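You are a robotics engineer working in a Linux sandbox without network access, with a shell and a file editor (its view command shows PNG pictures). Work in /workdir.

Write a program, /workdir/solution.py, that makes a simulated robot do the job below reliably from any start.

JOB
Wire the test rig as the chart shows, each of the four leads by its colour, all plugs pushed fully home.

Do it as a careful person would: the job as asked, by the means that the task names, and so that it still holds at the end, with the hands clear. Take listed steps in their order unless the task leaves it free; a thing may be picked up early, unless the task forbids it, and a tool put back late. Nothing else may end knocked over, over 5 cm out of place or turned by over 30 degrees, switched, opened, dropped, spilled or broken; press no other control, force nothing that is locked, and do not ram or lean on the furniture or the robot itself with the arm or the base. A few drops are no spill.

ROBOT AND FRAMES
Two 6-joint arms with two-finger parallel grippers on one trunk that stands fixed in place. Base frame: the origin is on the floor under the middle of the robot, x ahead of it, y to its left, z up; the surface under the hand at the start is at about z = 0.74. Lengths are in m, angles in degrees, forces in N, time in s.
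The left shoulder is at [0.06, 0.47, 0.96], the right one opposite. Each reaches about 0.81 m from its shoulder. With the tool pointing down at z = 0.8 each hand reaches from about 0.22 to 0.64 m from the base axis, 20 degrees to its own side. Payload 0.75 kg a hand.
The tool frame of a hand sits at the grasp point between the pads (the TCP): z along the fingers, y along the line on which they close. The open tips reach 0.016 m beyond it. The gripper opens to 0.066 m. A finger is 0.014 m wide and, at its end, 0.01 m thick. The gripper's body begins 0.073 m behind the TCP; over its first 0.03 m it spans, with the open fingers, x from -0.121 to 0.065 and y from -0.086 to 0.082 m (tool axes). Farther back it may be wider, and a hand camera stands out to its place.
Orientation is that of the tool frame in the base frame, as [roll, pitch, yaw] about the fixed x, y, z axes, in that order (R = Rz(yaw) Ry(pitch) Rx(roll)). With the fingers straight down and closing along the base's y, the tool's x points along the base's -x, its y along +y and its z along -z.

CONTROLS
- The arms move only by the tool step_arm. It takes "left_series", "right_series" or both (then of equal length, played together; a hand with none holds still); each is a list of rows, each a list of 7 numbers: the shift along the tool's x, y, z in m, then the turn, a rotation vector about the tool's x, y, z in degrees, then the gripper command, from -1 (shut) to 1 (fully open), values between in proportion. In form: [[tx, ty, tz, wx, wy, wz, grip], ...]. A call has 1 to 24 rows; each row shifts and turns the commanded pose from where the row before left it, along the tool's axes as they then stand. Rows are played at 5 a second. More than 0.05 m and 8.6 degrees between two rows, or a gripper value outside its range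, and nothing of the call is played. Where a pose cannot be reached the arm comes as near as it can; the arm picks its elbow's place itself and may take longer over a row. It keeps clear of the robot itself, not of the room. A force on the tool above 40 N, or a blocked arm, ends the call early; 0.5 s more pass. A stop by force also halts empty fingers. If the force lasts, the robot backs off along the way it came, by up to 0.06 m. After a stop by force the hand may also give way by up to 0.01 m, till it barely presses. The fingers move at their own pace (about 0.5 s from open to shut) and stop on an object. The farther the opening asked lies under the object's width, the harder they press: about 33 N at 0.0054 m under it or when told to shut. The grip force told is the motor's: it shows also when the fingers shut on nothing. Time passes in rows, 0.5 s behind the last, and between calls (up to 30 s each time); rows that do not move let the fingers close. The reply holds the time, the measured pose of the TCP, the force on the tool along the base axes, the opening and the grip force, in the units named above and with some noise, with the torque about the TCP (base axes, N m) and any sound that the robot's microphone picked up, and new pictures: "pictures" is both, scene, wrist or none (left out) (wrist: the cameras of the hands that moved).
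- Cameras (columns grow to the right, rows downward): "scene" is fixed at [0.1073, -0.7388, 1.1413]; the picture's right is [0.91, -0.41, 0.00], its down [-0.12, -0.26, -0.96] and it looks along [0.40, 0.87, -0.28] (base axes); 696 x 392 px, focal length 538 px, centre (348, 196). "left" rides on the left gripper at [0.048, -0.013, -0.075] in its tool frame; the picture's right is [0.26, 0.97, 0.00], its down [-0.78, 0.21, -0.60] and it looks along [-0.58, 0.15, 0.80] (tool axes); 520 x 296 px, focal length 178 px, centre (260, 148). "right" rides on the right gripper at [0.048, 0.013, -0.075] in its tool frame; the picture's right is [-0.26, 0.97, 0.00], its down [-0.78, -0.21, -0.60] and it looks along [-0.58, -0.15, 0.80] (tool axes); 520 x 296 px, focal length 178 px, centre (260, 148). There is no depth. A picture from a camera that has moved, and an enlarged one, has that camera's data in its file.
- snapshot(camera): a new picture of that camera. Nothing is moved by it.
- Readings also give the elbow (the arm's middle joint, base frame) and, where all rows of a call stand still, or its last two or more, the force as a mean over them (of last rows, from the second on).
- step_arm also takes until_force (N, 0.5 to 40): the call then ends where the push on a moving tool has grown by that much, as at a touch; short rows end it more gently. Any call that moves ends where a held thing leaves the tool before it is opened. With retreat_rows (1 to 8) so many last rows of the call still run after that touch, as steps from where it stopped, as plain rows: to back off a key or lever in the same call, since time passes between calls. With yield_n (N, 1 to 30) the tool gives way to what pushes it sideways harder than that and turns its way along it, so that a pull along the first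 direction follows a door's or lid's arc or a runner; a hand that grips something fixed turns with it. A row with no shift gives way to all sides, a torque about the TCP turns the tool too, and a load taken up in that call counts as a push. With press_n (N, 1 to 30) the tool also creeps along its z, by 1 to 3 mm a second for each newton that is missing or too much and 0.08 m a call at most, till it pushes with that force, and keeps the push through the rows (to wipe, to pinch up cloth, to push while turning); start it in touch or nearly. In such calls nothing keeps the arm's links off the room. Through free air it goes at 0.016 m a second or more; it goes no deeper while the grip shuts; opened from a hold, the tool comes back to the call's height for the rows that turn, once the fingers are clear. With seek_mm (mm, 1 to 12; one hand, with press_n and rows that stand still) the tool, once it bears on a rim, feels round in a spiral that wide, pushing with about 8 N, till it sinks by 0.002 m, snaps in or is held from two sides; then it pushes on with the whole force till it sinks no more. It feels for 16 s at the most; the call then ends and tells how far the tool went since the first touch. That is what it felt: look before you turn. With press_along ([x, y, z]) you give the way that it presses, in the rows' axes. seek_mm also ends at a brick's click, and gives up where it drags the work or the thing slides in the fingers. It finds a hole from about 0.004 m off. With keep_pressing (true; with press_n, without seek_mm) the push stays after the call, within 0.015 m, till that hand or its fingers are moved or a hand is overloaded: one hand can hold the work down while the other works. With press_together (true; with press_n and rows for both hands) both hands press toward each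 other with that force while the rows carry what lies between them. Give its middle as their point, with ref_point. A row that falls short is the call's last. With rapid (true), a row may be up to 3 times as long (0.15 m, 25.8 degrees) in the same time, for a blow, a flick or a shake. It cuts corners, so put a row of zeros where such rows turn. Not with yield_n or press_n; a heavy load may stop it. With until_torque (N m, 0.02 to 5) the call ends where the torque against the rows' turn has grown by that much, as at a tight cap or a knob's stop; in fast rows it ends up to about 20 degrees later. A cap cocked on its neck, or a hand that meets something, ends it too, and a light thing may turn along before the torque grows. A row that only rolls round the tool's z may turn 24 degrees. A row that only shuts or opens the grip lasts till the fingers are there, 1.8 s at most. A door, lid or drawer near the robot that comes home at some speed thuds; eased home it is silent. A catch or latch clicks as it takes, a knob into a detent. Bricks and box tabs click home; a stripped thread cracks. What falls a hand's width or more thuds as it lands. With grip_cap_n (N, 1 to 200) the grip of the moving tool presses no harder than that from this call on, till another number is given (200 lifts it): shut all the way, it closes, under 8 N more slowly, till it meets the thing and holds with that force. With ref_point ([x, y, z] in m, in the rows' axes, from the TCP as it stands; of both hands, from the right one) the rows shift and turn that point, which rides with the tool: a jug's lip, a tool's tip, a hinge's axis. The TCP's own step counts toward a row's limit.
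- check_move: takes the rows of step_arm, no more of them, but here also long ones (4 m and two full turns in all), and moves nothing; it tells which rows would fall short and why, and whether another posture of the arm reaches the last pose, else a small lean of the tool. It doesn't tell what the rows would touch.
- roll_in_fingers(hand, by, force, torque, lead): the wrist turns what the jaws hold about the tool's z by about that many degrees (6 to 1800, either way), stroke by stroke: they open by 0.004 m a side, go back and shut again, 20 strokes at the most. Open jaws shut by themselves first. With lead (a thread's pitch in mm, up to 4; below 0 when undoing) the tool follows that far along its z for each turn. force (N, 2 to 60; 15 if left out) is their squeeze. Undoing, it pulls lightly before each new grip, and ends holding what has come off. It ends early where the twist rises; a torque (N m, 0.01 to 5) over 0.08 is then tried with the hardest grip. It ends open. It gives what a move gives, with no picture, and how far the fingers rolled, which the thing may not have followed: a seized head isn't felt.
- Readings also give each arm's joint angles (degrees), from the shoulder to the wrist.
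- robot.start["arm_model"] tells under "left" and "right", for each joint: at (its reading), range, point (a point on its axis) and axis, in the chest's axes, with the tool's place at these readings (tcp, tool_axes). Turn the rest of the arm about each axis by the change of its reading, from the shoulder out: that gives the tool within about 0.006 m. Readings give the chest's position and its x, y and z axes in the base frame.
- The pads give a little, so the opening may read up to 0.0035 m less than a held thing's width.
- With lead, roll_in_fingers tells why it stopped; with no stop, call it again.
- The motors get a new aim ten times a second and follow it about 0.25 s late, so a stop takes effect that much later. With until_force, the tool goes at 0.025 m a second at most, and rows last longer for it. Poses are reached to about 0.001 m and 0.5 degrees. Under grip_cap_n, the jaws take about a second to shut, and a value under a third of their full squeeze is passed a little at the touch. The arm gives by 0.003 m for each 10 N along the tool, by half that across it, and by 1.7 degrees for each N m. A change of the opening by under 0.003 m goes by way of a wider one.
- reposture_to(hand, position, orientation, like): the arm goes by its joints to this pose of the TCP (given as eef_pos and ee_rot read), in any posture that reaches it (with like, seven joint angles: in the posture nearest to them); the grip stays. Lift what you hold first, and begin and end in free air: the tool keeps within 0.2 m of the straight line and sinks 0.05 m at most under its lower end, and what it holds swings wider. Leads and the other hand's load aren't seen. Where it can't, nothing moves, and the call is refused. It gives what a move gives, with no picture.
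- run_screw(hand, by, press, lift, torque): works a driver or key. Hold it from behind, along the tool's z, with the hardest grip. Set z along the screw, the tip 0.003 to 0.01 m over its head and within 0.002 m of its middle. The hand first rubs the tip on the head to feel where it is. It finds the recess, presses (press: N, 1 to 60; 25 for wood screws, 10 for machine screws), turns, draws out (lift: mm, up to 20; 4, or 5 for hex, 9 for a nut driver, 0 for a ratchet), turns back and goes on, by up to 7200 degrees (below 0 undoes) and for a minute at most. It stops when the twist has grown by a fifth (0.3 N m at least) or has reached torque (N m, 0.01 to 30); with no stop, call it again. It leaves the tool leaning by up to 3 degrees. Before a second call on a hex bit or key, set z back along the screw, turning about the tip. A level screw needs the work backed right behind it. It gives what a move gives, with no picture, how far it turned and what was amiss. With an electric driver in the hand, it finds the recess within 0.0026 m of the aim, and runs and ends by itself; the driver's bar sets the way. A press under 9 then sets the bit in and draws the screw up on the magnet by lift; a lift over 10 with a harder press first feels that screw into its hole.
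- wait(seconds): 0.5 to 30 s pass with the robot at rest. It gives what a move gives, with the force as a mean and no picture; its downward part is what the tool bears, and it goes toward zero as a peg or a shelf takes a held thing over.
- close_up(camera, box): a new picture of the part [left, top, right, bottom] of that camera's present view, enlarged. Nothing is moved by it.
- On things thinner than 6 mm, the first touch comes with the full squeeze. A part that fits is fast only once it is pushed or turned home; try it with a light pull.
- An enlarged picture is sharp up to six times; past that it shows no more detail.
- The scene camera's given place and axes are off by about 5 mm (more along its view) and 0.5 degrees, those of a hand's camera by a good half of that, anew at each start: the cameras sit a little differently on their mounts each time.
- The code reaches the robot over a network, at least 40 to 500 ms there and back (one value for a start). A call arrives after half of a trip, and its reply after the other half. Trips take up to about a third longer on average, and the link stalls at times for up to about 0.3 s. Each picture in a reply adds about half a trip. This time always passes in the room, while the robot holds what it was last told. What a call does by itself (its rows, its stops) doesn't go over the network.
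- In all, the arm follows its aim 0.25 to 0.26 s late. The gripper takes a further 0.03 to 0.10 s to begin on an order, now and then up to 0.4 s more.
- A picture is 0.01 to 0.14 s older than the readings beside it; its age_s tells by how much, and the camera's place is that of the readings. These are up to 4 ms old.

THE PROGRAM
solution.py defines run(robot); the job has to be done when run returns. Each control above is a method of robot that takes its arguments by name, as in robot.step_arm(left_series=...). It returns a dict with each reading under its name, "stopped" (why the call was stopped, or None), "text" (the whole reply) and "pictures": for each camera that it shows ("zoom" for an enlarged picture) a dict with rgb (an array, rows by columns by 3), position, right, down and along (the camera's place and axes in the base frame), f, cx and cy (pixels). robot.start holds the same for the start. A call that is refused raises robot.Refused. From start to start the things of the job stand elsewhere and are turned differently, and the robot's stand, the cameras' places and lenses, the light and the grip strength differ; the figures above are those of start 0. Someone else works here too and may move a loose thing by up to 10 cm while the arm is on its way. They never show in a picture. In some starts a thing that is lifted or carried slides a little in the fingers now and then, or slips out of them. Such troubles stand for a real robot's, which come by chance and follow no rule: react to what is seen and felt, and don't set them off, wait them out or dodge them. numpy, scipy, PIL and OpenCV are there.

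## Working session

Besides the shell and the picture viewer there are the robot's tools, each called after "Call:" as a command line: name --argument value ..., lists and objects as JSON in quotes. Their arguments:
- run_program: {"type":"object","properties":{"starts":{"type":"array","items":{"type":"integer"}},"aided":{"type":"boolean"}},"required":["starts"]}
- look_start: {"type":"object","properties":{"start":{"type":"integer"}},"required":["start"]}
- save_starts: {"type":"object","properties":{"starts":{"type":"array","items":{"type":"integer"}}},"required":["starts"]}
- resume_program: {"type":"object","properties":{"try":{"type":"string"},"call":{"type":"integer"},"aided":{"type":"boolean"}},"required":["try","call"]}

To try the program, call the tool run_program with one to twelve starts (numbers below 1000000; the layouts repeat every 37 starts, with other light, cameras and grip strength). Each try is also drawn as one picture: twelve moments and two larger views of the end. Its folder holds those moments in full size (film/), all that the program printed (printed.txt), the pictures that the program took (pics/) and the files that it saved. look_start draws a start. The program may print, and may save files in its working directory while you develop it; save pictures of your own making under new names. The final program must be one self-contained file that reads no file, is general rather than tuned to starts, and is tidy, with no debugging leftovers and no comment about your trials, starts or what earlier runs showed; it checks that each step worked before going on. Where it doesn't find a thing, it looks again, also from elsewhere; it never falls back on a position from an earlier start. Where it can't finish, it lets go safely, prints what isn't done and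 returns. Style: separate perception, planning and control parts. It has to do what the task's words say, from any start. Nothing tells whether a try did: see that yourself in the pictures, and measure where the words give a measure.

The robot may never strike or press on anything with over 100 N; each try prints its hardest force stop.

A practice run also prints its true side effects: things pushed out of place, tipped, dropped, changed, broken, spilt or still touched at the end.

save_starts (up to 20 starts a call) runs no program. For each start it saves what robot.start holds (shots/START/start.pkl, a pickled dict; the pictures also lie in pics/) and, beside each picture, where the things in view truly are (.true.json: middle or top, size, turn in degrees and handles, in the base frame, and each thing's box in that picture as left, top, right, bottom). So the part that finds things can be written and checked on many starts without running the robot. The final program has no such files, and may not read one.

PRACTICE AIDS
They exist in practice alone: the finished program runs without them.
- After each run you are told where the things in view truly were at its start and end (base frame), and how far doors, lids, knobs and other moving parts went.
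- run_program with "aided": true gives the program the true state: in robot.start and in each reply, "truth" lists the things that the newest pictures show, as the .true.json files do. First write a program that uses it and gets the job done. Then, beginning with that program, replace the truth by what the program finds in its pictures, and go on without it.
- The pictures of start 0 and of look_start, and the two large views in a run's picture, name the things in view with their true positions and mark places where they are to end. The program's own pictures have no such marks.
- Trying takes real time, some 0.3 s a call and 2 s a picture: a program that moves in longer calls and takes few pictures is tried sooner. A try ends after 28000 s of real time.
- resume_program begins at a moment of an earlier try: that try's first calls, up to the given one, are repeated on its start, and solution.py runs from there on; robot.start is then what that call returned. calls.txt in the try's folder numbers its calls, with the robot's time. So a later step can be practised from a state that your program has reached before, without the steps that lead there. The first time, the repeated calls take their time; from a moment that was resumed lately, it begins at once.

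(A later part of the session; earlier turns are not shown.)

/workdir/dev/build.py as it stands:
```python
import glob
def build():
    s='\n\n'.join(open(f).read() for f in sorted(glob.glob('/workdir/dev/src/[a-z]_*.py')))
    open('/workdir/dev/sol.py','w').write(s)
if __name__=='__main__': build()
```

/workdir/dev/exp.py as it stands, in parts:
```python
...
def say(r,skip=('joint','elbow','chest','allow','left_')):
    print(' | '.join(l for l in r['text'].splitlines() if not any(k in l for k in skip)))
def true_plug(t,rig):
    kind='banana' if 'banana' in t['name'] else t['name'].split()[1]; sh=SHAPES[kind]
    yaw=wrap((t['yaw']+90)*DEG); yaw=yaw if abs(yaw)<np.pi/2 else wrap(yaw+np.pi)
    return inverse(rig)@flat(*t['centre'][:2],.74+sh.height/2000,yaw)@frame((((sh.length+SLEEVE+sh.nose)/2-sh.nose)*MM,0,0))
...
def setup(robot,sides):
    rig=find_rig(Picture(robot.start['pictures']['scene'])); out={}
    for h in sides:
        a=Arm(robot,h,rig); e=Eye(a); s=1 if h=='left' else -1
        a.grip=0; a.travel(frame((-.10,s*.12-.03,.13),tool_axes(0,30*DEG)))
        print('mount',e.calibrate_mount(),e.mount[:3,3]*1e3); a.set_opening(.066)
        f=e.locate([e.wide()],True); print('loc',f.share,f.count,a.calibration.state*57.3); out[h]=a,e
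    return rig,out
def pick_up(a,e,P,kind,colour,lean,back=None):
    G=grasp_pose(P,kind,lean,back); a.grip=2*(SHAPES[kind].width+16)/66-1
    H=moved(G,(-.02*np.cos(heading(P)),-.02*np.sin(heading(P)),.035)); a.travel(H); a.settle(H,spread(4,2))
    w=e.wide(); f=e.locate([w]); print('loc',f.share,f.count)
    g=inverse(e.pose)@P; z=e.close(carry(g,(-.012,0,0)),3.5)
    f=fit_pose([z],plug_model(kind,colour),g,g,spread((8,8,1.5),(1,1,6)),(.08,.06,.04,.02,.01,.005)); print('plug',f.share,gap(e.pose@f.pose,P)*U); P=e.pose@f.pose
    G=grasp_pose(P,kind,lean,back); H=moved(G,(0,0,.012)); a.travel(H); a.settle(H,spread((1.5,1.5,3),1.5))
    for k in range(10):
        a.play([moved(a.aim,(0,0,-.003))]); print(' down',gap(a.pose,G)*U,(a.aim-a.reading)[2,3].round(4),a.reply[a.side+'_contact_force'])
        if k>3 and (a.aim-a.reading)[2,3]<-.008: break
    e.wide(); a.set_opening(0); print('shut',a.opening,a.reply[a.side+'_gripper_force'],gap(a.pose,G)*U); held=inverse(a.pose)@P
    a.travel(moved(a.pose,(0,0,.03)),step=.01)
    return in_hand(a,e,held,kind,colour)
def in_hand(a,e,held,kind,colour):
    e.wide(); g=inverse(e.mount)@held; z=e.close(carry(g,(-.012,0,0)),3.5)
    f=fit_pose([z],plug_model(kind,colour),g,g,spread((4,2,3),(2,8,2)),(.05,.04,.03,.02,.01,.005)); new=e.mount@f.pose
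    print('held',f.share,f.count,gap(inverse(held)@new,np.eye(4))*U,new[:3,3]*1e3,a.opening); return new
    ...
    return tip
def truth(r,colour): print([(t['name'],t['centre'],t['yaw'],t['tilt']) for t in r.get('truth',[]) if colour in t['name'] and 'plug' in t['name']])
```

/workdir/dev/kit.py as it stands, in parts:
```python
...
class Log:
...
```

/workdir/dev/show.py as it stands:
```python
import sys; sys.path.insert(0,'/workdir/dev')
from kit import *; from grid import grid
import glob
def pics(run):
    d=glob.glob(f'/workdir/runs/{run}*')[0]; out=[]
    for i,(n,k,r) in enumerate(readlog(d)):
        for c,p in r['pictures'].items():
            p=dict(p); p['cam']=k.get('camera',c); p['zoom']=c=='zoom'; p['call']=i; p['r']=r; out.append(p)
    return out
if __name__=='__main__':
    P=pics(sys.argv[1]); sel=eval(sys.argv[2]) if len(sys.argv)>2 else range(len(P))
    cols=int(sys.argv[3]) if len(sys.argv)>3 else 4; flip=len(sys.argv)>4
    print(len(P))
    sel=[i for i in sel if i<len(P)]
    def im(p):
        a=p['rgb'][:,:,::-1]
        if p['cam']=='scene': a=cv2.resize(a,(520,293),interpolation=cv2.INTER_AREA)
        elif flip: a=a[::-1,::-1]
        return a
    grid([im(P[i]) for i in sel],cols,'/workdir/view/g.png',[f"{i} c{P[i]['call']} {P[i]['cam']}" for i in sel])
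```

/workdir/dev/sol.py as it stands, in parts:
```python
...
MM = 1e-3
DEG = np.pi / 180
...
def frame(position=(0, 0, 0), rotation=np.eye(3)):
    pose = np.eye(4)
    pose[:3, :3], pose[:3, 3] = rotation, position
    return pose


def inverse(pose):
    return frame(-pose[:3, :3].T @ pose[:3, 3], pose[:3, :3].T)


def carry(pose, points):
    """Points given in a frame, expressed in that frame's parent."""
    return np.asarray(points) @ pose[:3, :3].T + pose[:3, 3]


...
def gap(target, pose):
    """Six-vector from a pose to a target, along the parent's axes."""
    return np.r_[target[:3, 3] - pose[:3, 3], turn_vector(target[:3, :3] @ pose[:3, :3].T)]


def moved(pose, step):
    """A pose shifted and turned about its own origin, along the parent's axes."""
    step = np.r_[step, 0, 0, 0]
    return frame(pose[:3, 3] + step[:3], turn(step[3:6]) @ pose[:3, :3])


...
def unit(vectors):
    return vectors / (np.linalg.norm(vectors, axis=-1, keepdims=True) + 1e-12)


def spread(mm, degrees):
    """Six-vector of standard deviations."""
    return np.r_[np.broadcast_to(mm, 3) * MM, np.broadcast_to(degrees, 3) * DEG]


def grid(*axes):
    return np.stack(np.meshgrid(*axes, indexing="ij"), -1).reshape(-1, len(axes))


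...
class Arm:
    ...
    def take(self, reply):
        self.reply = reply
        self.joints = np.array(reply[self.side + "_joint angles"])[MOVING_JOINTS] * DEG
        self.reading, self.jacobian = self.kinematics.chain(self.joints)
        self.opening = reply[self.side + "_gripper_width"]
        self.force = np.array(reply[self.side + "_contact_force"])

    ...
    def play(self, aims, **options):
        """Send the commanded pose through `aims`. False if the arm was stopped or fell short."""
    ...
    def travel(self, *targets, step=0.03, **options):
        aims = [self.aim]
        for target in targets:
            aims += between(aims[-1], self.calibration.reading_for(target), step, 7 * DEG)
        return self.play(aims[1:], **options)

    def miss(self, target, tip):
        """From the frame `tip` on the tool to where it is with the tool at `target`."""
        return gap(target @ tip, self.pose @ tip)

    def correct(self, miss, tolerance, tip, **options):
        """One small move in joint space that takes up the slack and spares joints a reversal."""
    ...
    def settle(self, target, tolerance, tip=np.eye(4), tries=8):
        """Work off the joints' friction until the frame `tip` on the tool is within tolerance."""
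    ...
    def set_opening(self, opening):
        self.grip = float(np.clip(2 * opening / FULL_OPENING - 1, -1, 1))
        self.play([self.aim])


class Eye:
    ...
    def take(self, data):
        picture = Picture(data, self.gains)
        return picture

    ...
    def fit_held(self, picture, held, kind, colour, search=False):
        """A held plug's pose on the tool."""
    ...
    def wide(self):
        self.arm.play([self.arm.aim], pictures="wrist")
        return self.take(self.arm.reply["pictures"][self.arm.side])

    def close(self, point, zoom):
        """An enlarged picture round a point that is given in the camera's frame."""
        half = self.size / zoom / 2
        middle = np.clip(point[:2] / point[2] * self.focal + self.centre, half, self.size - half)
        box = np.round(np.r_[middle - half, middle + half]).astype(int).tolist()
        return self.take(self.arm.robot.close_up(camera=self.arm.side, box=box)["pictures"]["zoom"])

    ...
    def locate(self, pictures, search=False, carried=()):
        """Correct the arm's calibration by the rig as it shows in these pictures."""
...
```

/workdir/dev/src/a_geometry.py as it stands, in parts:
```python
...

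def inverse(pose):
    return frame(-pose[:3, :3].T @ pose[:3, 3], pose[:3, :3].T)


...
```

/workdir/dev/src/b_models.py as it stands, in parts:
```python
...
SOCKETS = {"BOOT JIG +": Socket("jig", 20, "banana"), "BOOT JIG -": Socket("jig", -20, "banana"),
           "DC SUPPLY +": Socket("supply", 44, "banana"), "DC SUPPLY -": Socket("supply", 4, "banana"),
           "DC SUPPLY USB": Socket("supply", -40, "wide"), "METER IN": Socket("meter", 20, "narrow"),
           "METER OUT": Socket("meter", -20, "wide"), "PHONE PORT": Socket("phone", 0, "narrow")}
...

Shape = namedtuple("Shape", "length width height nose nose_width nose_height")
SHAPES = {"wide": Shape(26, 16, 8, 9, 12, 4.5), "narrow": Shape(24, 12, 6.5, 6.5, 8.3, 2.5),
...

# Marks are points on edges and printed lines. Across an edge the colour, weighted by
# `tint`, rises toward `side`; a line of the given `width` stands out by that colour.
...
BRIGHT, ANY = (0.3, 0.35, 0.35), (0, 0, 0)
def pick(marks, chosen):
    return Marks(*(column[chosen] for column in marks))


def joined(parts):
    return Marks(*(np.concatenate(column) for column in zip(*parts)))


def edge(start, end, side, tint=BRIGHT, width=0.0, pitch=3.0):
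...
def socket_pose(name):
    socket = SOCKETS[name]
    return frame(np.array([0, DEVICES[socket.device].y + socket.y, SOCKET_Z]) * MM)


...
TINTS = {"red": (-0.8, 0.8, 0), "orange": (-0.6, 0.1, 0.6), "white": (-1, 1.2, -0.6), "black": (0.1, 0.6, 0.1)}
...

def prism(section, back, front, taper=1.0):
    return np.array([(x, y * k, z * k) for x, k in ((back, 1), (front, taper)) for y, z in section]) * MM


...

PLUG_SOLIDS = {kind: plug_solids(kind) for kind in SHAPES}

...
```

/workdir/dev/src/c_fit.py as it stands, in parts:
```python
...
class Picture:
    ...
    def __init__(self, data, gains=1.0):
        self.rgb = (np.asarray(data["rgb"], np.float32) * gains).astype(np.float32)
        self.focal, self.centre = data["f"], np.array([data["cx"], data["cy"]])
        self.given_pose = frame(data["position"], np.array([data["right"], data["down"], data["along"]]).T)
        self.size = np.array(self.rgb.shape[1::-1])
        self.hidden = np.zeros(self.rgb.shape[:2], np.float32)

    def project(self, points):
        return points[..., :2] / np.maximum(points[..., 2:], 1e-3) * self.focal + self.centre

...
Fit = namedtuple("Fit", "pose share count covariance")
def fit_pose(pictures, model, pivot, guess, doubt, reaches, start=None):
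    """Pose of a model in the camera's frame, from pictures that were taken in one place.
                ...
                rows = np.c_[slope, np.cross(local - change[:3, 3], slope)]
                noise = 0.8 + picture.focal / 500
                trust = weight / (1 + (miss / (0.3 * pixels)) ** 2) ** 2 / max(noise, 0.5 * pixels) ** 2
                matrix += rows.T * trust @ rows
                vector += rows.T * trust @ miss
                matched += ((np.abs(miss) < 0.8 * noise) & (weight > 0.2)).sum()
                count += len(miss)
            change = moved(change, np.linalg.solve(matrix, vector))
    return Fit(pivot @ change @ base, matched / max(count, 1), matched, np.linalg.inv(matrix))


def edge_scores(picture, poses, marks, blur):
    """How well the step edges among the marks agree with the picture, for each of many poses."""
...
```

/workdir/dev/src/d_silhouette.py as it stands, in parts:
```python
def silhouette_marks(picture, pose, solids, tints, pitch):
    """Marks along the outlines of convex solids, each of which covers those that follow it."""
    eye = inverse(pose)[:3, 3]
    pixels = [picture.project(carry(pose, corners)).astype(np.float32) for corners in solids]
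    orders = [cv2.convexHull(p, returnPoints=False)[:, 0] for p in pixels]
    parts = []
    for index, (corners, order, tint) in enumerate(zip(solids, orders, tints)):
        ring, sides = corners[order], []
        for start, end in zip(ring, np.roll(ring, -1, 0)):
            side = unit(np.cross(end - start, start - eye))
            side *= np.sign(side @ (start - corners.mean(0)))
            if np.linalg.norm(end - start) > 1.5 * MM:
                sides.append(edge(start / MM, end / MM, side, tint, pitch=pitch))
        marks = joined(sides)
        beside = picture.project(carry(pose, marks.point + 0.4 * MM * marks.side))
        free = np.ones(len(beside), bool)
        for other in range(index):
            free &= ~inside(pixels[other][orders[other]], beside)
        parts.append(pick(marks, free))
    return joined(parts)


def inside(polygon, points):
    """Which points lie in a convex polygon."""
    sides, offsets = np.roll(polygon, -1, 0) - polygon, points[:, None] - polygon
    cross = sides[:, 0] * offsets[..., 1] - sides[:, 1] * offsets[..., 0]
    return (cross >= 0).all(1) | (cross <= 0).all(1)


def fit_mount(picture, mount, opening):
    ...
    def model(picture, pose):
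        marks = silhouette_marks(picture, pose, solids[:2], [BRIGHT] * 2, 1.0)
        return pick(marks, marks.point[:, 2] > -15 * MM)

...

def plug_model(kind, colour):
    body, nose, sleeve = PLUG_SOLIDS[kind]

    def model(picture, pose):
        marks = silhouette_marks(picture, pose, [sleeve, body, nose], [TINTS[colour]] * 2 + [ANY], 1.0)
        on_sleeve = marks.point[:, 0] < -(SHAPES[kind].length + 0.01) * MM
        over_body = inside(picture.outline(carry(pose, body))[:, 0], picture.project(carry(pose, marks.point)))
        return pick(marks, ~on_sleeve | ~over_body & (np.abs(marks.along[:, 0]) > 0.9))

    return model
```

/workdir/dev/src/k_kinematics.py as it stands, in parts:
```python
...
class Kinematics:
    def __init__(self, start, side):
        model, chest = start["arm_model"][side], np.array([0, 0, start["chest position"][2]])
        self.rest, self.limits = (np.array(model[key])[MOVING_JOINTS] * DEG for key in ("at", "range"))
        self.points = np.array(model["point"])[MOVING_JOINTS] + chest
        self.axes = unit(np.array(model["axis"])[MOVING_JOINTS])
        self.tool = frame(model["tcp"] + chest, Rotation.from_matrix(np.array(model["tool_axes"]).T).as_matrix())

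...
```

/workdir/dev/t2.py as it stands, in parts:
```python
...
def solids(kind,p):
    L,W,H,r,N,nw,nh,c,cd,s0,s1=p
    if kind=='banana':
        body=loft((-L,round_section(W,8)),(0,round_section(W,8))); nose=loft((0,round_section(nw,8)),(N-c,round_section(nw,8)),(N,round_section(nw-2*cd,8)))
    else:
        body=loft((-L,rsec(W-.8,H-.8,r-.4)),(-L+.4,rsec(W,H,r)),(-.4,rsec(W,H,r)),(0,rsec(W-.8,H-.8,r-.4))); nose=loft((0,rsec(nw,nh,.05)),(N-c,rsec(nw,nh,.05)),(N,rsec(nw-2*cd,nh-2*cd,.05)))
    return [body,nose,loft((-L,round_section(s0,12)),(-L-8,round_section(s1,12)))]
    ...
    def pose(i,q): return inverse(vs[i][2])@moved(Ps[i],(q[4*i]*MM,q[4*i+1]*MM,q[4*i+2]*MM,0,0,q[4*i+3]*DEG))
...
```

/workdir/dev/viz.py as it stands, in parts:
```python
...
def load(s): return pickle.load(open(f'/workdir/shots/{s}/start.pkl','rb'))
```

View /workdir/view/g.png

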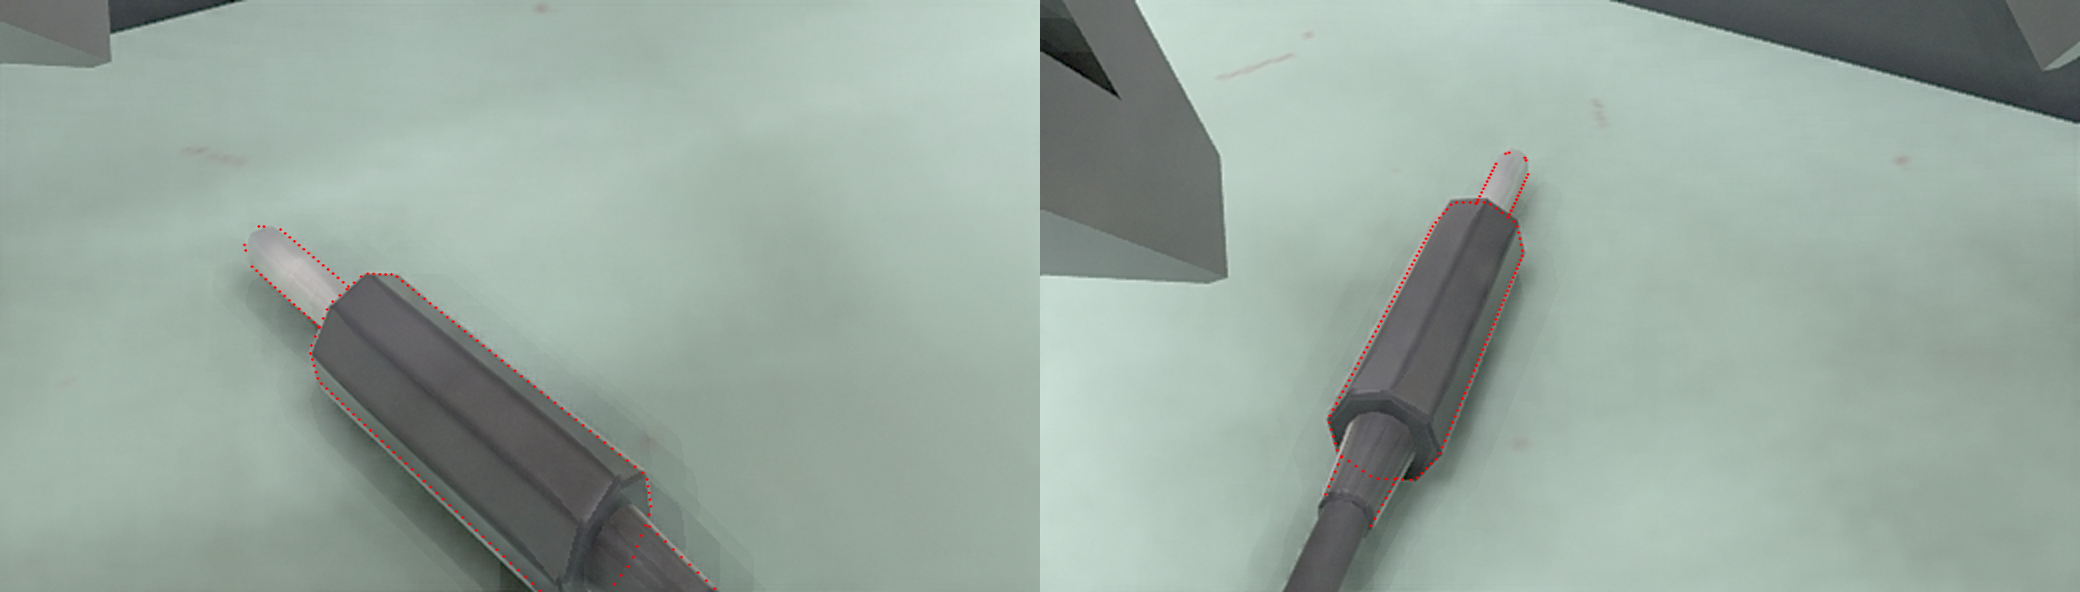

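```bash
cd /workdir; python - <<'EOF'
import re
p='dev/src/b_models.py'; s=open(p).read()
a=s.index('Shape = namedtuple'); b=s.index('# Marks are points')
s=s[:a]+'''Shape = namedtuple("Shape", "length width height corner nose nose_width nose_height")
SHAPES = {"wide": Shape(26, 16, 8, 2.4, 9, 12, 4.5), "narrow": Shape(24, 12, 6.5, 2.4, 6.5, 8.2, 2.6),
          "banana": Shape(28, 9.3, 9.3, 2.7, 15, 3.7, 3.7)}
SLEEVE = 8

'''+s[b:]
a=s.index('def prism('); b=s.index('PLUG_SOLIDS =')
s=s[:a]+'''def section(x, width, height, corner, facets=1):
    """Corners of a cross-section: a rectangle whose corners are cut in so many facets."""
    angles = np.linspace(0, np.pi / 2, facets + 1)
    quarter = np.array([width, height]) / 2 + corner * (np.c_[np.cos(angles), np.sin(angles)] - 1)
    return np.array([(x, sy * y, sz * z) for sy in (-1, 1) for sz in (-1, 1) for y, z in quarter]) * MM


def plug_solids(kind):
    """Corners of a plug's body, nose and cable sleeve."""
    length, width, height, corner, nose, nose_width, nose_height = SHAPES[kind]
    facets, nose_corner = (1, 1.1) if kind == "banana" else (2, 0.1)
    return (np.r_[section(-length + 0.15, width, height, corner, facets), section(-0.15, width, height, corner, facets)],
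            np.r_[section(0, nose_width, nose_height, nose_corner), section(nose - 1.4, nose_width, nose_height, nose_corner),
                  section(nose, nose_width - 1.3, nose_height - 1.3, 0.6 * nose_corner)],
            np.r_[section(-length, 5.6, 5.6, 2.8, 2), section(-length - SLEEVE, 4.6, 4.6, 2.3, 2)])


'''+s[b:]
open(p,'w').write(s)
p='dev/src/d_silhouette.py'; s=open(p).read()
a=s.index('def silhouette_marks'); b=s.index('def inside')
s=s[:a]+'''def silhouette_marks(picture, pose, corners, tint, covers=(), pitch=0.7):
    """Marks along the outline of a convex solid, where none of the solids in `covers` lies."""
    def hull(solid):
        pixels = picture.project(carry(pose, solid)).astype(np.float32)
        order = cv2.convexHull(pixels, returnPoints=False)[:, 0]
        return solid[order], pixels[order]

    eye, ring, sides = inverse(pose)[:3, 3], hull(corners)[0], []
    for start, end in zip(ring, np.roll(ring, -1, 0)):
        side = unit(np.cross(unit(end - start), start - eye))
        side *= np.sign(side @ (start - corners.mean(0)))
        if np.linalg.norm(end - start) > MM:
            sides.append(edge(start / MM, end / MM, side, tint, pitch=pitch))
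    marks = joined(sides)
    for solid in covers:
        marks = pick(marks, ~inside(hull(solid)[1], picture.project(carry(pose, marks.point + 0.3 * MM * marks.side))))
    return marks


'''+s[b:]
s=s.replace("marks = silhouette_marks(picture, pose, solids[:2], [BRIGHT] * 2, 1.0)","marks = joined([silhouette_marks(picture, pose, solid, BRIGHT, pitch=1.0) for solid in solids[:2]])")
a=s.index('def plug_model')
s=s[:a]+'''def plug_model(kind, colour):
    body, nose, sleeve = PLUG_SOLIDS[kind]

    def model(picture, pose):
        tail = silhouette_marks(picture, pose, sleeve, TINTS[colour], [body])
        return joined([silhouette_marks(picture, pose, body, TINTS[colour], [sleeve]),
                       pick(tail, np.abs(tail.along[:, 0]) > 0.9)])

    return model
'''
open(p,'w').write(s)
p='dev/exp.py'; s=open(p).read()
a=s.index('def in_hand'); b=s.index('def truth')
s=s[:a]+'''def in_hand(a,e,held,kind,colour,search=False):
    z=e.close(carry(inverse(e.mount)@held,(-.016,0,0)),3)
    f=e.fit_held(z,held,kind,colour,search); new=f.pose
    print('held',round(f.share,2),f.count,gap(inverse(held)@new,np.eye(4))*U,new[:3,3]*1e3,a.opening); return new
def glide(a,e,held,name,colour,off=(0,0),start=.016):
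    kind=SOCKETS[name].kind; sh=SHAPES[kind]; S=socket_pose(name)@frame((0,off[0]*MM,off[1]*MM))
    tipf=lambda: held@frame((sh.nose*MM,0,0))
    G=lambda x: S@frame((x,0,0))@inverse(tipf())
    a.travel(G(-start-.01),G(-start),step=.015); a.settle(G(-start),spread((4,1.5,1.5),1.5),tipf())
    f=e.locate([e.wide()],carried=[carry(held,PLUG_SOLIDS[kind][0])]); held=in_hand(a,e,held,kind,colour); print('loc',round(f.share,2),f.count)
    tol=spread((1.5,.3,.3),.7)
    for k in range(30):
        m=a.miss(G(0),tipf()); x=-m[0]; m[0]=.002; m[1:]*=.8
        if x>.002: m[1:]=0
        a.correct(m,tol,tipf(),pictures='wrist')
        f=e.locate([e.take(a.reply['pictures'][a.side])],carried=[carry(held,PLUG_SOLIDS[kind][0])])
        lead=gap(a.aim,a.reading)
        print(k,round(f.share,2),gap(a.pose@tipf(),socket_pose(name))*U,lead[:3]*1e3,a.force,a.reply['stopped'] or '',{k:v for k,v in a.reply.items() if 'sound' in k or 'hear' in k})
        if x>-.004 and k%2: held=in_hand(a,e,held,kind,colour)
        if lead[0]>.018 or a.reply['stopped']: break
    return held
'''+s[b:]
s=s.replace("return in_hand(a,e,held,kind,colour)","e.wide(); return in_hand(a,e,held,kind,colour,True)").replace("z=e.close(carry(g,(-.012,0,0)),3.5)\n    f=fit_pose([z],plug_model(kind,colour),g,g,spread((8,8,1.5),(1,1,6)),(.08,.06,.04,.02,.01,.005))",
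"z=e.close(carry(g,(-.012,0,0)),3); M=plug_model(kind,colour)\n    poses=np.array([g@frame((x,y,0)) for x,y in grid(*[np.arange(-20,20,1)*MM]*2)]); g=poses[edge_scores(z,poses,M(z,g),2.5).argmax()]\n    f=fit_pose([z],M,g,g,spread((8,8,.5),(1,1,6)),(.02,.01,.005))")
open(p,'w').write(s)
EOF
python dev/build.py; cat > solution.py <<'EOF'
import sys; sys.path.insert(0,'/workdir/dev')
from exp import *
def run(robot):
    robot=kit.Log(robot); tr=robot.start['truth']; tr=tr['things'] if isinstance(tr,dict) else tr
    rig,o=setup(robot,['right']); a,e=o['right']
    P=true_plug([t for t in tr if t['name']=='orange wide plug'][0],rig)
    held=pick_up(a,e,P,'wide','orange',30*DEG); name='METER OUT'; print('N',robot.n)
    held=glide(a,e,held,name,'orange'); say(a.reply)
    a.travel(a.pose); a.set_opening(.03); a.play([moved(a.aim,(-.01,0,.02))]); e.wide(); e.close(carry(inverse(e.pose)@socket_pose(name),(-.01,0,0)),3)
    a.travel(moved(a.pose,(-.05,0,.08))); e.wide(); robot.snapshot(camera='scene')
EOF
```

```text
(no output)
```

Call:
run_program --starts '[0]' --aided true

```text
start 0: the program crashed; ended at 44 s after 41 calls; force stops 0; side effects: rig orange lead a is still touched; picture: runs/011_start0/film.png
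truly, at the start (base frame, m): red test lead middle [0.322, 0.224, 0.743]; red banana plug middle [0.403, 0.304, 0.745], turned -62.0 degrees; red banana plug middle [0.433, 0.247, 0.745], turned -62.0 degrees; black test lead middle [0.28, 0.035, 0.743]; black banana plug middle [0.355, 0.121, 0.745], turned -58.0 degrees; black banana plug middle [0.391, 0.067, 0.745], turned -57.0 degrees; white test lead middle [0.229, 0.05, 0.775]; white wide plug middle [0.325, 0.071, 0.744], turned -98.0 degrees; white narrow plug middle [0.323, 0.0, 0.744], turned -101.0 degrees; orange test lead middle [0.269, -0.094, 0.742]; orange wide plug middle [0.381, -0.074, 0.744], turned -91.0 degrees; orange narrow plug middle [0.369, -0.13, 0.743], turned -90.0 degrees; black contact bar middle [0.385, 0.44, 0.751], turned -90.0 degrees; yellow torch module middle [0.45, 0.44, 0.751], turned -90.0 degrees; small mid-frame middle [0.371, -0.436, 0.754], turned -90.0 degrees; green charger board middle [0.385, 0.51, 0.755], turned -90.0 degrees
truly, at the end (base frame, m): red test lead middle [0.322, 0.224, 0.743]; red banana plug middle [0.403, 0.304, 0.745], turned -62.0 degrees; red banana plug middle [0.433, 0.247, 0.745], turned -62.0 degrees; black test lead middle [0.28, 0.035, 0.743]; black banana plug middle [0.355, 0.121, 0.745], turned -58.0 degrees; black banana plug middle [0.391, 0.067, 0.745], turned -57.0 degrees; white test lead middle [0.229, 0.05, 0.775]; white wide plug middle [0.326, 0.071, 0.744], turned -98.0 degrees; white narrow plug middle [0.324, 0.001, 0.744], turned -102.0 degrees; orange test lead middle [0.317, -0.081, 0.762]; orange wide plug middle [0.434, -0.073, 0.792], turned -90.0 degrees; orange narrow plug middle [0.399, -0.142, 0.743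], turned -100.0 degrees; wiring chart middle [0.717, 0.034, 0.873], turned -89.0 degrees; black contact bar middle [0.385, 0.44, 0.751], turned -90.0 degrees; yellow-banded battery middle [0.517, -0.436, 0.753], turned -90.0 degrees; yellow torch module middle [0.45, 0.44, 0.751], turned -90.0 degrees
2 20 [ 0.5 -2.  -0.2 -0.1 -2.6  0.1] [-9.3 -4.1 18. ] 0.0148
loc 0.58 107
0 0.54 [-8.9 -1.1  6.2  0.6 -1.1 -0.1] [-0.5 -2.4 -5.9] [-5.  -4.4  1. ]  {}
1 0.52 [-7.5 -0.8  0.9  0.5 -0.   0.5] [ 0.9 -3.1 -6.1] [-4.3 -4.1  0.3]  {}
2 0.33 [-5.4 -1.4 -0.5  0.   0.1 -0.2] [ 1.8 -2.7 -5.4] [-3.5 -5.1  0.6]  {}
3 0.43 [-2.3 -1.7  0.7 -0.1 -0.4 -0.1] [ 0.6 -1.3 -6. ] [-3.8 -4.7  1.1]  {}
4 0.45 [-1.   0.7 -0.3  0.3 -0.   0.1] [ 0.4 -1.7 -5.9] [-4.8 -4.9  0.2]  {}
5 0.44 [ 0.6 -0.  -1.   0.  -0.   0.1] [ 1.8 -2.2 -4.7] [-5.4 -5.   1.3]  {}
held 0.09 9 [  1.6 -12.8  -6.6   0.3  -2.   -0.4] [ -7.6 -12.1  22.4] 0.0148
6 0.5 [-0.  -2.6 -2.7  0.2 -1.   0.1] [ 0.1  0.1 -4.1] [-4.9 -4.8  0.7]  {}
7 0.51 [ 0.  -1.9 -2.6 -0.2  0.4  0.2] [ 4.4 -2.3 -2.6] [-8.2 -5.6  1.2]  {}
held 0.0 0 [ 251.2 -920.5 -428.8    0.    -0.    -0. ] [ -33.  -226.8  132.6] 0.0148
8 0.59 [  89.6 -363.9 -173.6   -0.2    0.9   -0.1] [ 5.9 -3.1 -1.8] [-10.3  -7.4   2.1]  {}
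9 0.61 [  89.4 -363.1 -173.9   -0.3    1.    -0. ] [ 7.5 -4.1 -1.7] [-11.1  -7.7   1. ]  {}
held 0.0 0 [ 3.4e+07 -1.2e+08 -5.7e+07  5.6e-08 -2.0e-07 -9.5e-08] [ -207576.  -1512394.9   776412.6] 0.0148
10 0.44 [  674347.1 -2552807.5 -1195303.2       -0.1        1.1       -0.1] [ 7.7 -5.1 -2.2] [-10.1  -5.9   1.7]  {}
Traceback (most recent call last):
  File "solution.py", line 8, in run
    held=glide(a,e,held,name,'orange'); say(a.reply)
  File "/workdir/dev/exp.py", line 50, in glide
    m=a.miss(G(0),tipf()); x=-m[0]; m[0]=.002; m[1:]*=.8
  File "/workdir/dev/sol.py", line 625, in miss
    return gap(target @ tip, self.pose @ tip)
  File "/workdir/dev/sol.py", line 52, in gap
    return np.r_[target[:3, 3] - pose[:3, 3], turn_vector(target[:3, :3] @ pose[:3, :3].T)]
                                              ~~~~~~~~~~~^^^^^^^^^^^^^^^^^^^^^^^^^^^^^^^^^
  File "/workdir/dev/sol.py", line 27, in turn_vector
    return Rotation.from_matrix(matrix[:3, :3]).as_rotvec()
           ~~~~~~~~~~~~~~~~~~~~^^^^^^^^^^^^^^^^
  File "scipy/spatial/transform/_rotation.pyx", line 1143, in scipy.spatial.transform._rotation.Rotation.from_matrix
ValueError: Non-positive determinant (left-handed or null coordinate frame) in rotation matrix 0: [[ 9.1e+15 -3.4e+16 -1.6e+16]
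 [-3.3e+16  1.2e+17  5.8e+16]
 [-1.5e+16  5.8e+16  2.7e+16]].
```

```bash
cd /workdir; python - <<'EOF'
p='dev/src/a_geometry.py'; s=open(p).read()
s=s.replace('''def inverse(pose):''','''def square_frame(position, rotation):
    """A frame whose axes are put exactly at right angles."""
    return frame(position, Rotation.from_matrix(rotation).as_matrix())


def inverse(pose):''')
open(p,'w').write(s)
p='dev/src/c_fit.py'; s=open(p).read()
s=s.replace('self.given_pose = frame(','self.given_pose = square_frame(')
s=s.replace("    return Fit(pivot @ change @ base, matched","    pose = pivot @ change @ base\n    return Fit(square_frame(pose[:3, 3], pose[:3, :3]), matched")
open(p,'w').write(s)
p='dev/src/k_kinematics.py'; s=open(p).read()
s=s.replace('frame(model["tcp"] + chest, Rotation.from_matrix(np.array(model["tool_axes"]).T).as_matrix())','square_frame(model["tcp"] + chest, np.array(model["tool_axes"]).T)')
open(p,'w').write(s)
EOF
python dev/build.py; python -c "
import pickle,numpy as np
s=pickle.load(open('shots/0/start.pkl','rb')); p=s['pictures']['right']; R=np.array([p['right'],p['down'],p['along']]); print(R,R@R.T)"
```

```text
[[ 0.2528  0.9675 -0.0112]
 [ 0.7813 -0.1973  0.5921]
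 [ 0.5706 -0.1585 -0.8058]] [[ 1.00008953e+00 -6.63000000e-06 -7.61100000e-05]
 [-6.63000000e-06  9.99939390e-01 -3.23500000e-05]
 [-7.61100000e-05 -3.23500000e-05  1.00002025e+00]]
```

Call:
run_program --starts '[0]' --aided true

```text
start 0: the program ran to its end; ended at 66 s after 62 calls; force stops 1, the hardest at 40 N; side effects: none; picture: runs/012_start0/film.png
truly, at the start (base frame, m): red test lead middle [0.322, 0.224, 0.743]; red banana plug middle [0.403, 0.304, 0.745], turned -62.0 degrees; red banana plug middle [0.433, 0.247, 0.745], turned -62.0 degrees; black test lead middle [0.28, 0.035, 0.743]; black banana plug middle [0.355, 0.121, 0.745], turned -58.0 degrees; black banana plug middle [0.391, 0.067, 0.745], turned -57.0 degrees; white test lead middle [0.229, 0.05, 0.775]; white wide plug middle [0.325, 0.071, 0.744], turned -98.0 degrees; white narrow plug middle [0.323, 0.0, 0.744], turned -101.0 degrees; orange test lead middle [0.269, -0.094, 0.742]; orange wide plug middle [0.381, -0.074, 0.744], turned -91.0 degrees; orange narrow plug middle [0.369, -0.13, 0.743], turned -90.0 degrees; black contact bar middle [0.385, 0.44, 0.751], turned -90.0 degrees; yellow torch module middle [0.45, 0.44, 0.751], turned -90.0 degrees; small mid-frame middle [0.371, -0.436, 0.754], turned -90.0 degrees; green charger board middle [0.385, 0.51, 0.755], turned -90.0 degrees
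truly, at the end (base frame, m): red test lead middle [0.322, 0.224, 0.743]; red banana plug middle [0.403, 0.304, 0.745], turned -62.0 degrees; red banana plug middle [0.433, 0.247, 0.745], turned -62.0 degrees; black test lead middle [0.28, 0.035, 0.743]; black banana plug middle [0.355, 0.121, 0.745], turned -58.0 degrees; black banana plug middle [0.391, 0.067, 0.745], turned -57.0 degrees; white test lead middle [0.23, 0.051, 0.775]; white wide plug middle [0.327, 0.071, 0.744], turned -98.0 degrees; white narrow plug middle [0.325, 0.0, 0.744], turned -102.0 degrees; orange test lead middle [0.322, -0.11, 0.752]; orange wide plug middle [0.443, -0.105, 0.78], turned -90.0 degrees; orange narrow plug middle [0.406, -0.145, 0.743], turned -86.0 degrees; small mid-frame middle [0.371, -0.436, 0.754], turned -90.0 degrees; wiring chart middle [0.717, 0.034, 0.873], turned -89.0 degrees; black contact bar middle [0.385, 0.44, 0.751], turned -90.0 degrees; yellow-banded battery middle [0.517, -0.436, 0.753], turned -90.0 degrees
12.9   0.5   2.6   0.    0.   -0.3] [ 0.8 -2.4 -6.3] [-3.7 -4.9  1.8]  {}
3 0.91 [-9.5  0.9  0.3  0.1 -0.2  0.3] [-0.  -1.6 -5.6] [-2.8 -3.6  1.8]  {}
4 0.92 [-8.4 -0.2 -1.2  0.2  0.  -0. ] [ 0.3 -2.6 -4.9] [-3.6 -3.5  2.1]  {}
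5 0.94 [-6.4 -0.9 -0.7  0.2  0.  -0. ] [ 0.  -1.6 -4.8] [-3.8 -4.5  1.5]  {}
6 0.93 [-5.  -0.3 -0.3  0.  -0.1 -0. ] [ 1.  -1.4 -4.4] [-2.7 -5.2  1.7]  {}
7 0.92 [-3.3  0.3  0.5 -0.  -0.2  0. ] [ 1.2 -2.  -5.1] [-3.5 -5.3  1.9]  {}
8 0.93 [-1.  -0.5  0.1 -0.1 -0.1 -0. ] [ 1.2 -1.4 -4.7] [-3.7 -4.   0.9]  {}
9 0.94 [ 0.6  0.4 -0.  -0.1  0.1  0. ] [ 1.3 -1.7 -5.2] [-3.5 -4.6  0.9]  {}
held 1.0 95 [ 0.   0.   0.  -0.2 -0.1 -0. ] [-6.2 -0.2 17.2] 0.0146
10 0.91 [ 1.3  0.9 -0.1 -0.2  0.3 -0.2] [ 3.1 -1.2 -4.5] [-7.5 -5.8  3.2]  {}
11 0.93 [ 2.5  0.6  0.  -0.4  0.1  0. ] [ 4.  -1.8 -5. ] [-7.7 -5.6  3. ]  {}
held 1.0 95 [-0.1  0.   0.1 -0.1  0.1 -0. ] [-6.1 -0.2 17.1] 0.0146
12 0.93 [ 2.9  0.5 -0.  -0.5  0.1  0.1] [ 6.1 -1.6 -4.2] [-11.1  -6.9   4.5]  {}
13 0.94 [ 4.7  0.2 -0.1 -0.5  0.  -0.1] [ 6.  -1.4 -3.9] [-13.7  -8.7   6. ]  {}
held 1.0 95 [-0.1  0.   0.  -0.1  0.2 -0. ] [-6.1 -0.2 17. ] 0.0146
14 0.93 [ 5.8  0.1 -0.  -0.5 -0.1 -0.1] [ 6.4 -1.  -4.5] [-12.   -7.4   6.7]  {}
15 0.94 [ 7.1  0.1 -0.  -0.5 -0.2  0.1] [ 7.3 -1.3 -4.3] [-13.1  -8.9   5.9]  {}
held 0.99 94 [-0.2  0.1  0.1 -0.   0.2 -0. ] [-5.9 -0.2 16.8] 0.0146
16 0.93 [ 8.8  0.3  0.1 -0.4 -0.  -0.1] [ 6.2 -1.5 -5.4] [-13.   -9.2   7.6]  {'heard': 'snap'}
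17 0.92 [ 9.2  0.2 -0.1 -0.2  0.1 -0.5] [ 7.7 -1.3 -4.5] [-22.  -15.8  11.9]  {}
held 1.0 95 [ 0.1 -0.   0.  -0.  -0.3 -0. ] [-6.  -0.2 16.8] 0.0146
18 0.94 [ 9.2  0.3  0.1 -0.3 -0.  -0.6] [ 9.9 -1.6 -4.7] [-23.6 -16.6  13.1]  {}
19 0.93 [ 9.3  0.3 -0.  -0.4  0.1 -0.7] [11.7 -2.  -4.8] [-27.5 -19.2  16.1]  {}
held 1.0 95 [-0.1  0.   0.  -0.   0.  -0. ] [-6.  -0.2 16.7] 0.0146
20 0.89 [ 9.   0.2  0.1 -0.7  0.2 -1. ] [0. 0. 0.] [-4.5 -3.6  7.5] stopped in row 1 (right hand): the force on the tool passed its limit at 40 N (the readings are from after the stop); the commanded pose is now the measured one {}
t: 57.7 | right_eef_pos: [0.4471, -0.1126, 0.7921] | right_ee_rot: [-177.6, 30.9, -179.8] | right_contact_force: [-4.5, -3.6, 7.5] | right_torque: [0.06, -0.06, 0.03] | right_gripper_width: 0.0146 | right_gripper_force: 32.8 | stops so far: 1, the hardest at 40 N | stopped in row 1 (right hand): the force on the tool passed its limit at 40 N (the readings are from after the stop); the commanded pose is now the measured one
```

```bash
cd /workdir; head -22 runs/012_start0/printed.txt; python dev/show.py 012 "range(40)" 5 f >/dev/null;  python dev/show.py 012 "[0,1,2,6,7,8,9,10,11,12,22,23,35,36,37,38,39,40,41,42]" 4 f
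```

```text
mount True [ 47.3  12.2 -76.7]
loc 0.961730449251248 578 [ 0.4 -0.  -0.2  1.  -2.   0.  -0.2  0.2 -0.  -0.  -0.   0.  -0.   0.1  0.   0.1]
loc 0.9712643678160919 169
plug 1.0 [-4.1  8.   0.3 -0.1  0.   0.6]
 down [0.5 0.5 9.9 0.1 0.  0.1] -0.0064 [-3.5, -4.3, 2.4]
 down [ 0.2  0.   6.6 -0.   0.1  0.1] -0.0061 [-2.0, -2.7, 2.7]
 down [ 0.2  0.2  2.9  0.   0.1 -0. ] -0.0054 [-1.9, -3.8, 1.7]
 down [0.5 0.6 0.2 0.1 0.  0.1] -0.0058 [-2.4, -2.4, 2.3]
 down [ 0.5  0.3 -0.5  0.   0.   0.1] -0.008 [-4.5, -4.6, 5.9]
shut 0.0146 33.2 [ 0.8  1.3 -0.9  0.2 -0.   0.1]
held 0.98 94 [ 0.7  1.   0.2 -0.2 -0.  -0.2] [-6.8 -0.5 18.1] 0.0146
N 21
held 0.98 94 [-1.   0.2  0.5 -0.2  0.9 -0.1] [-6.2 -0.3 17.2] 0.0146
loc 0.92 175
0 0.91 [-18.1  -0.3   0.1   0.1   0.5   0.6] [0.3 1.9 9.8] [ 4.2  4.4 -3.4]  {}
1 0.93 [-14.2   1.7   4.6   0.4  -0.3   0.2] [-1.  -0.1 -4.2] [-2.4 -3.9  1.1]  {}
2 0.92 [-12.9   0.5   2.6   0.    0.   -0.3] [ 0.8 -2.4 -6.3] [-3.7 -4.9  1.8]  {}
3 0.91 [-9.5  0.9  0.3  0.1 -0.2  0.3] [-0.  -1.6 -5.6] [-2.8 -3.6  1.8]  {}
4 0.92 [-8.4 -0.2 -1.2  0.2  0.  -0. ] [ 0.3 -2.6 -4.9] [-3.6 -3.5  2.1]  {}
5 0.94 [-6.4 -0.9 -0.7  0.2  0.  -0. ] [ 0.  -1.6 -4.8] [-3.8 -4.5  1.5]  {}
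6 0.93 [-5.  -0.3 -0.3  0.  -0.1 -0. ] [ 1.  -1.4 -4.4] [-2.7 -5.2  1.7]  {}
7 0.92 [-3.3  0.3  0.5 -0.  -0.2  0. ] [ 1.2 -2.  -5.1] [-3.5 -5.3  1.9]  {}
44
```

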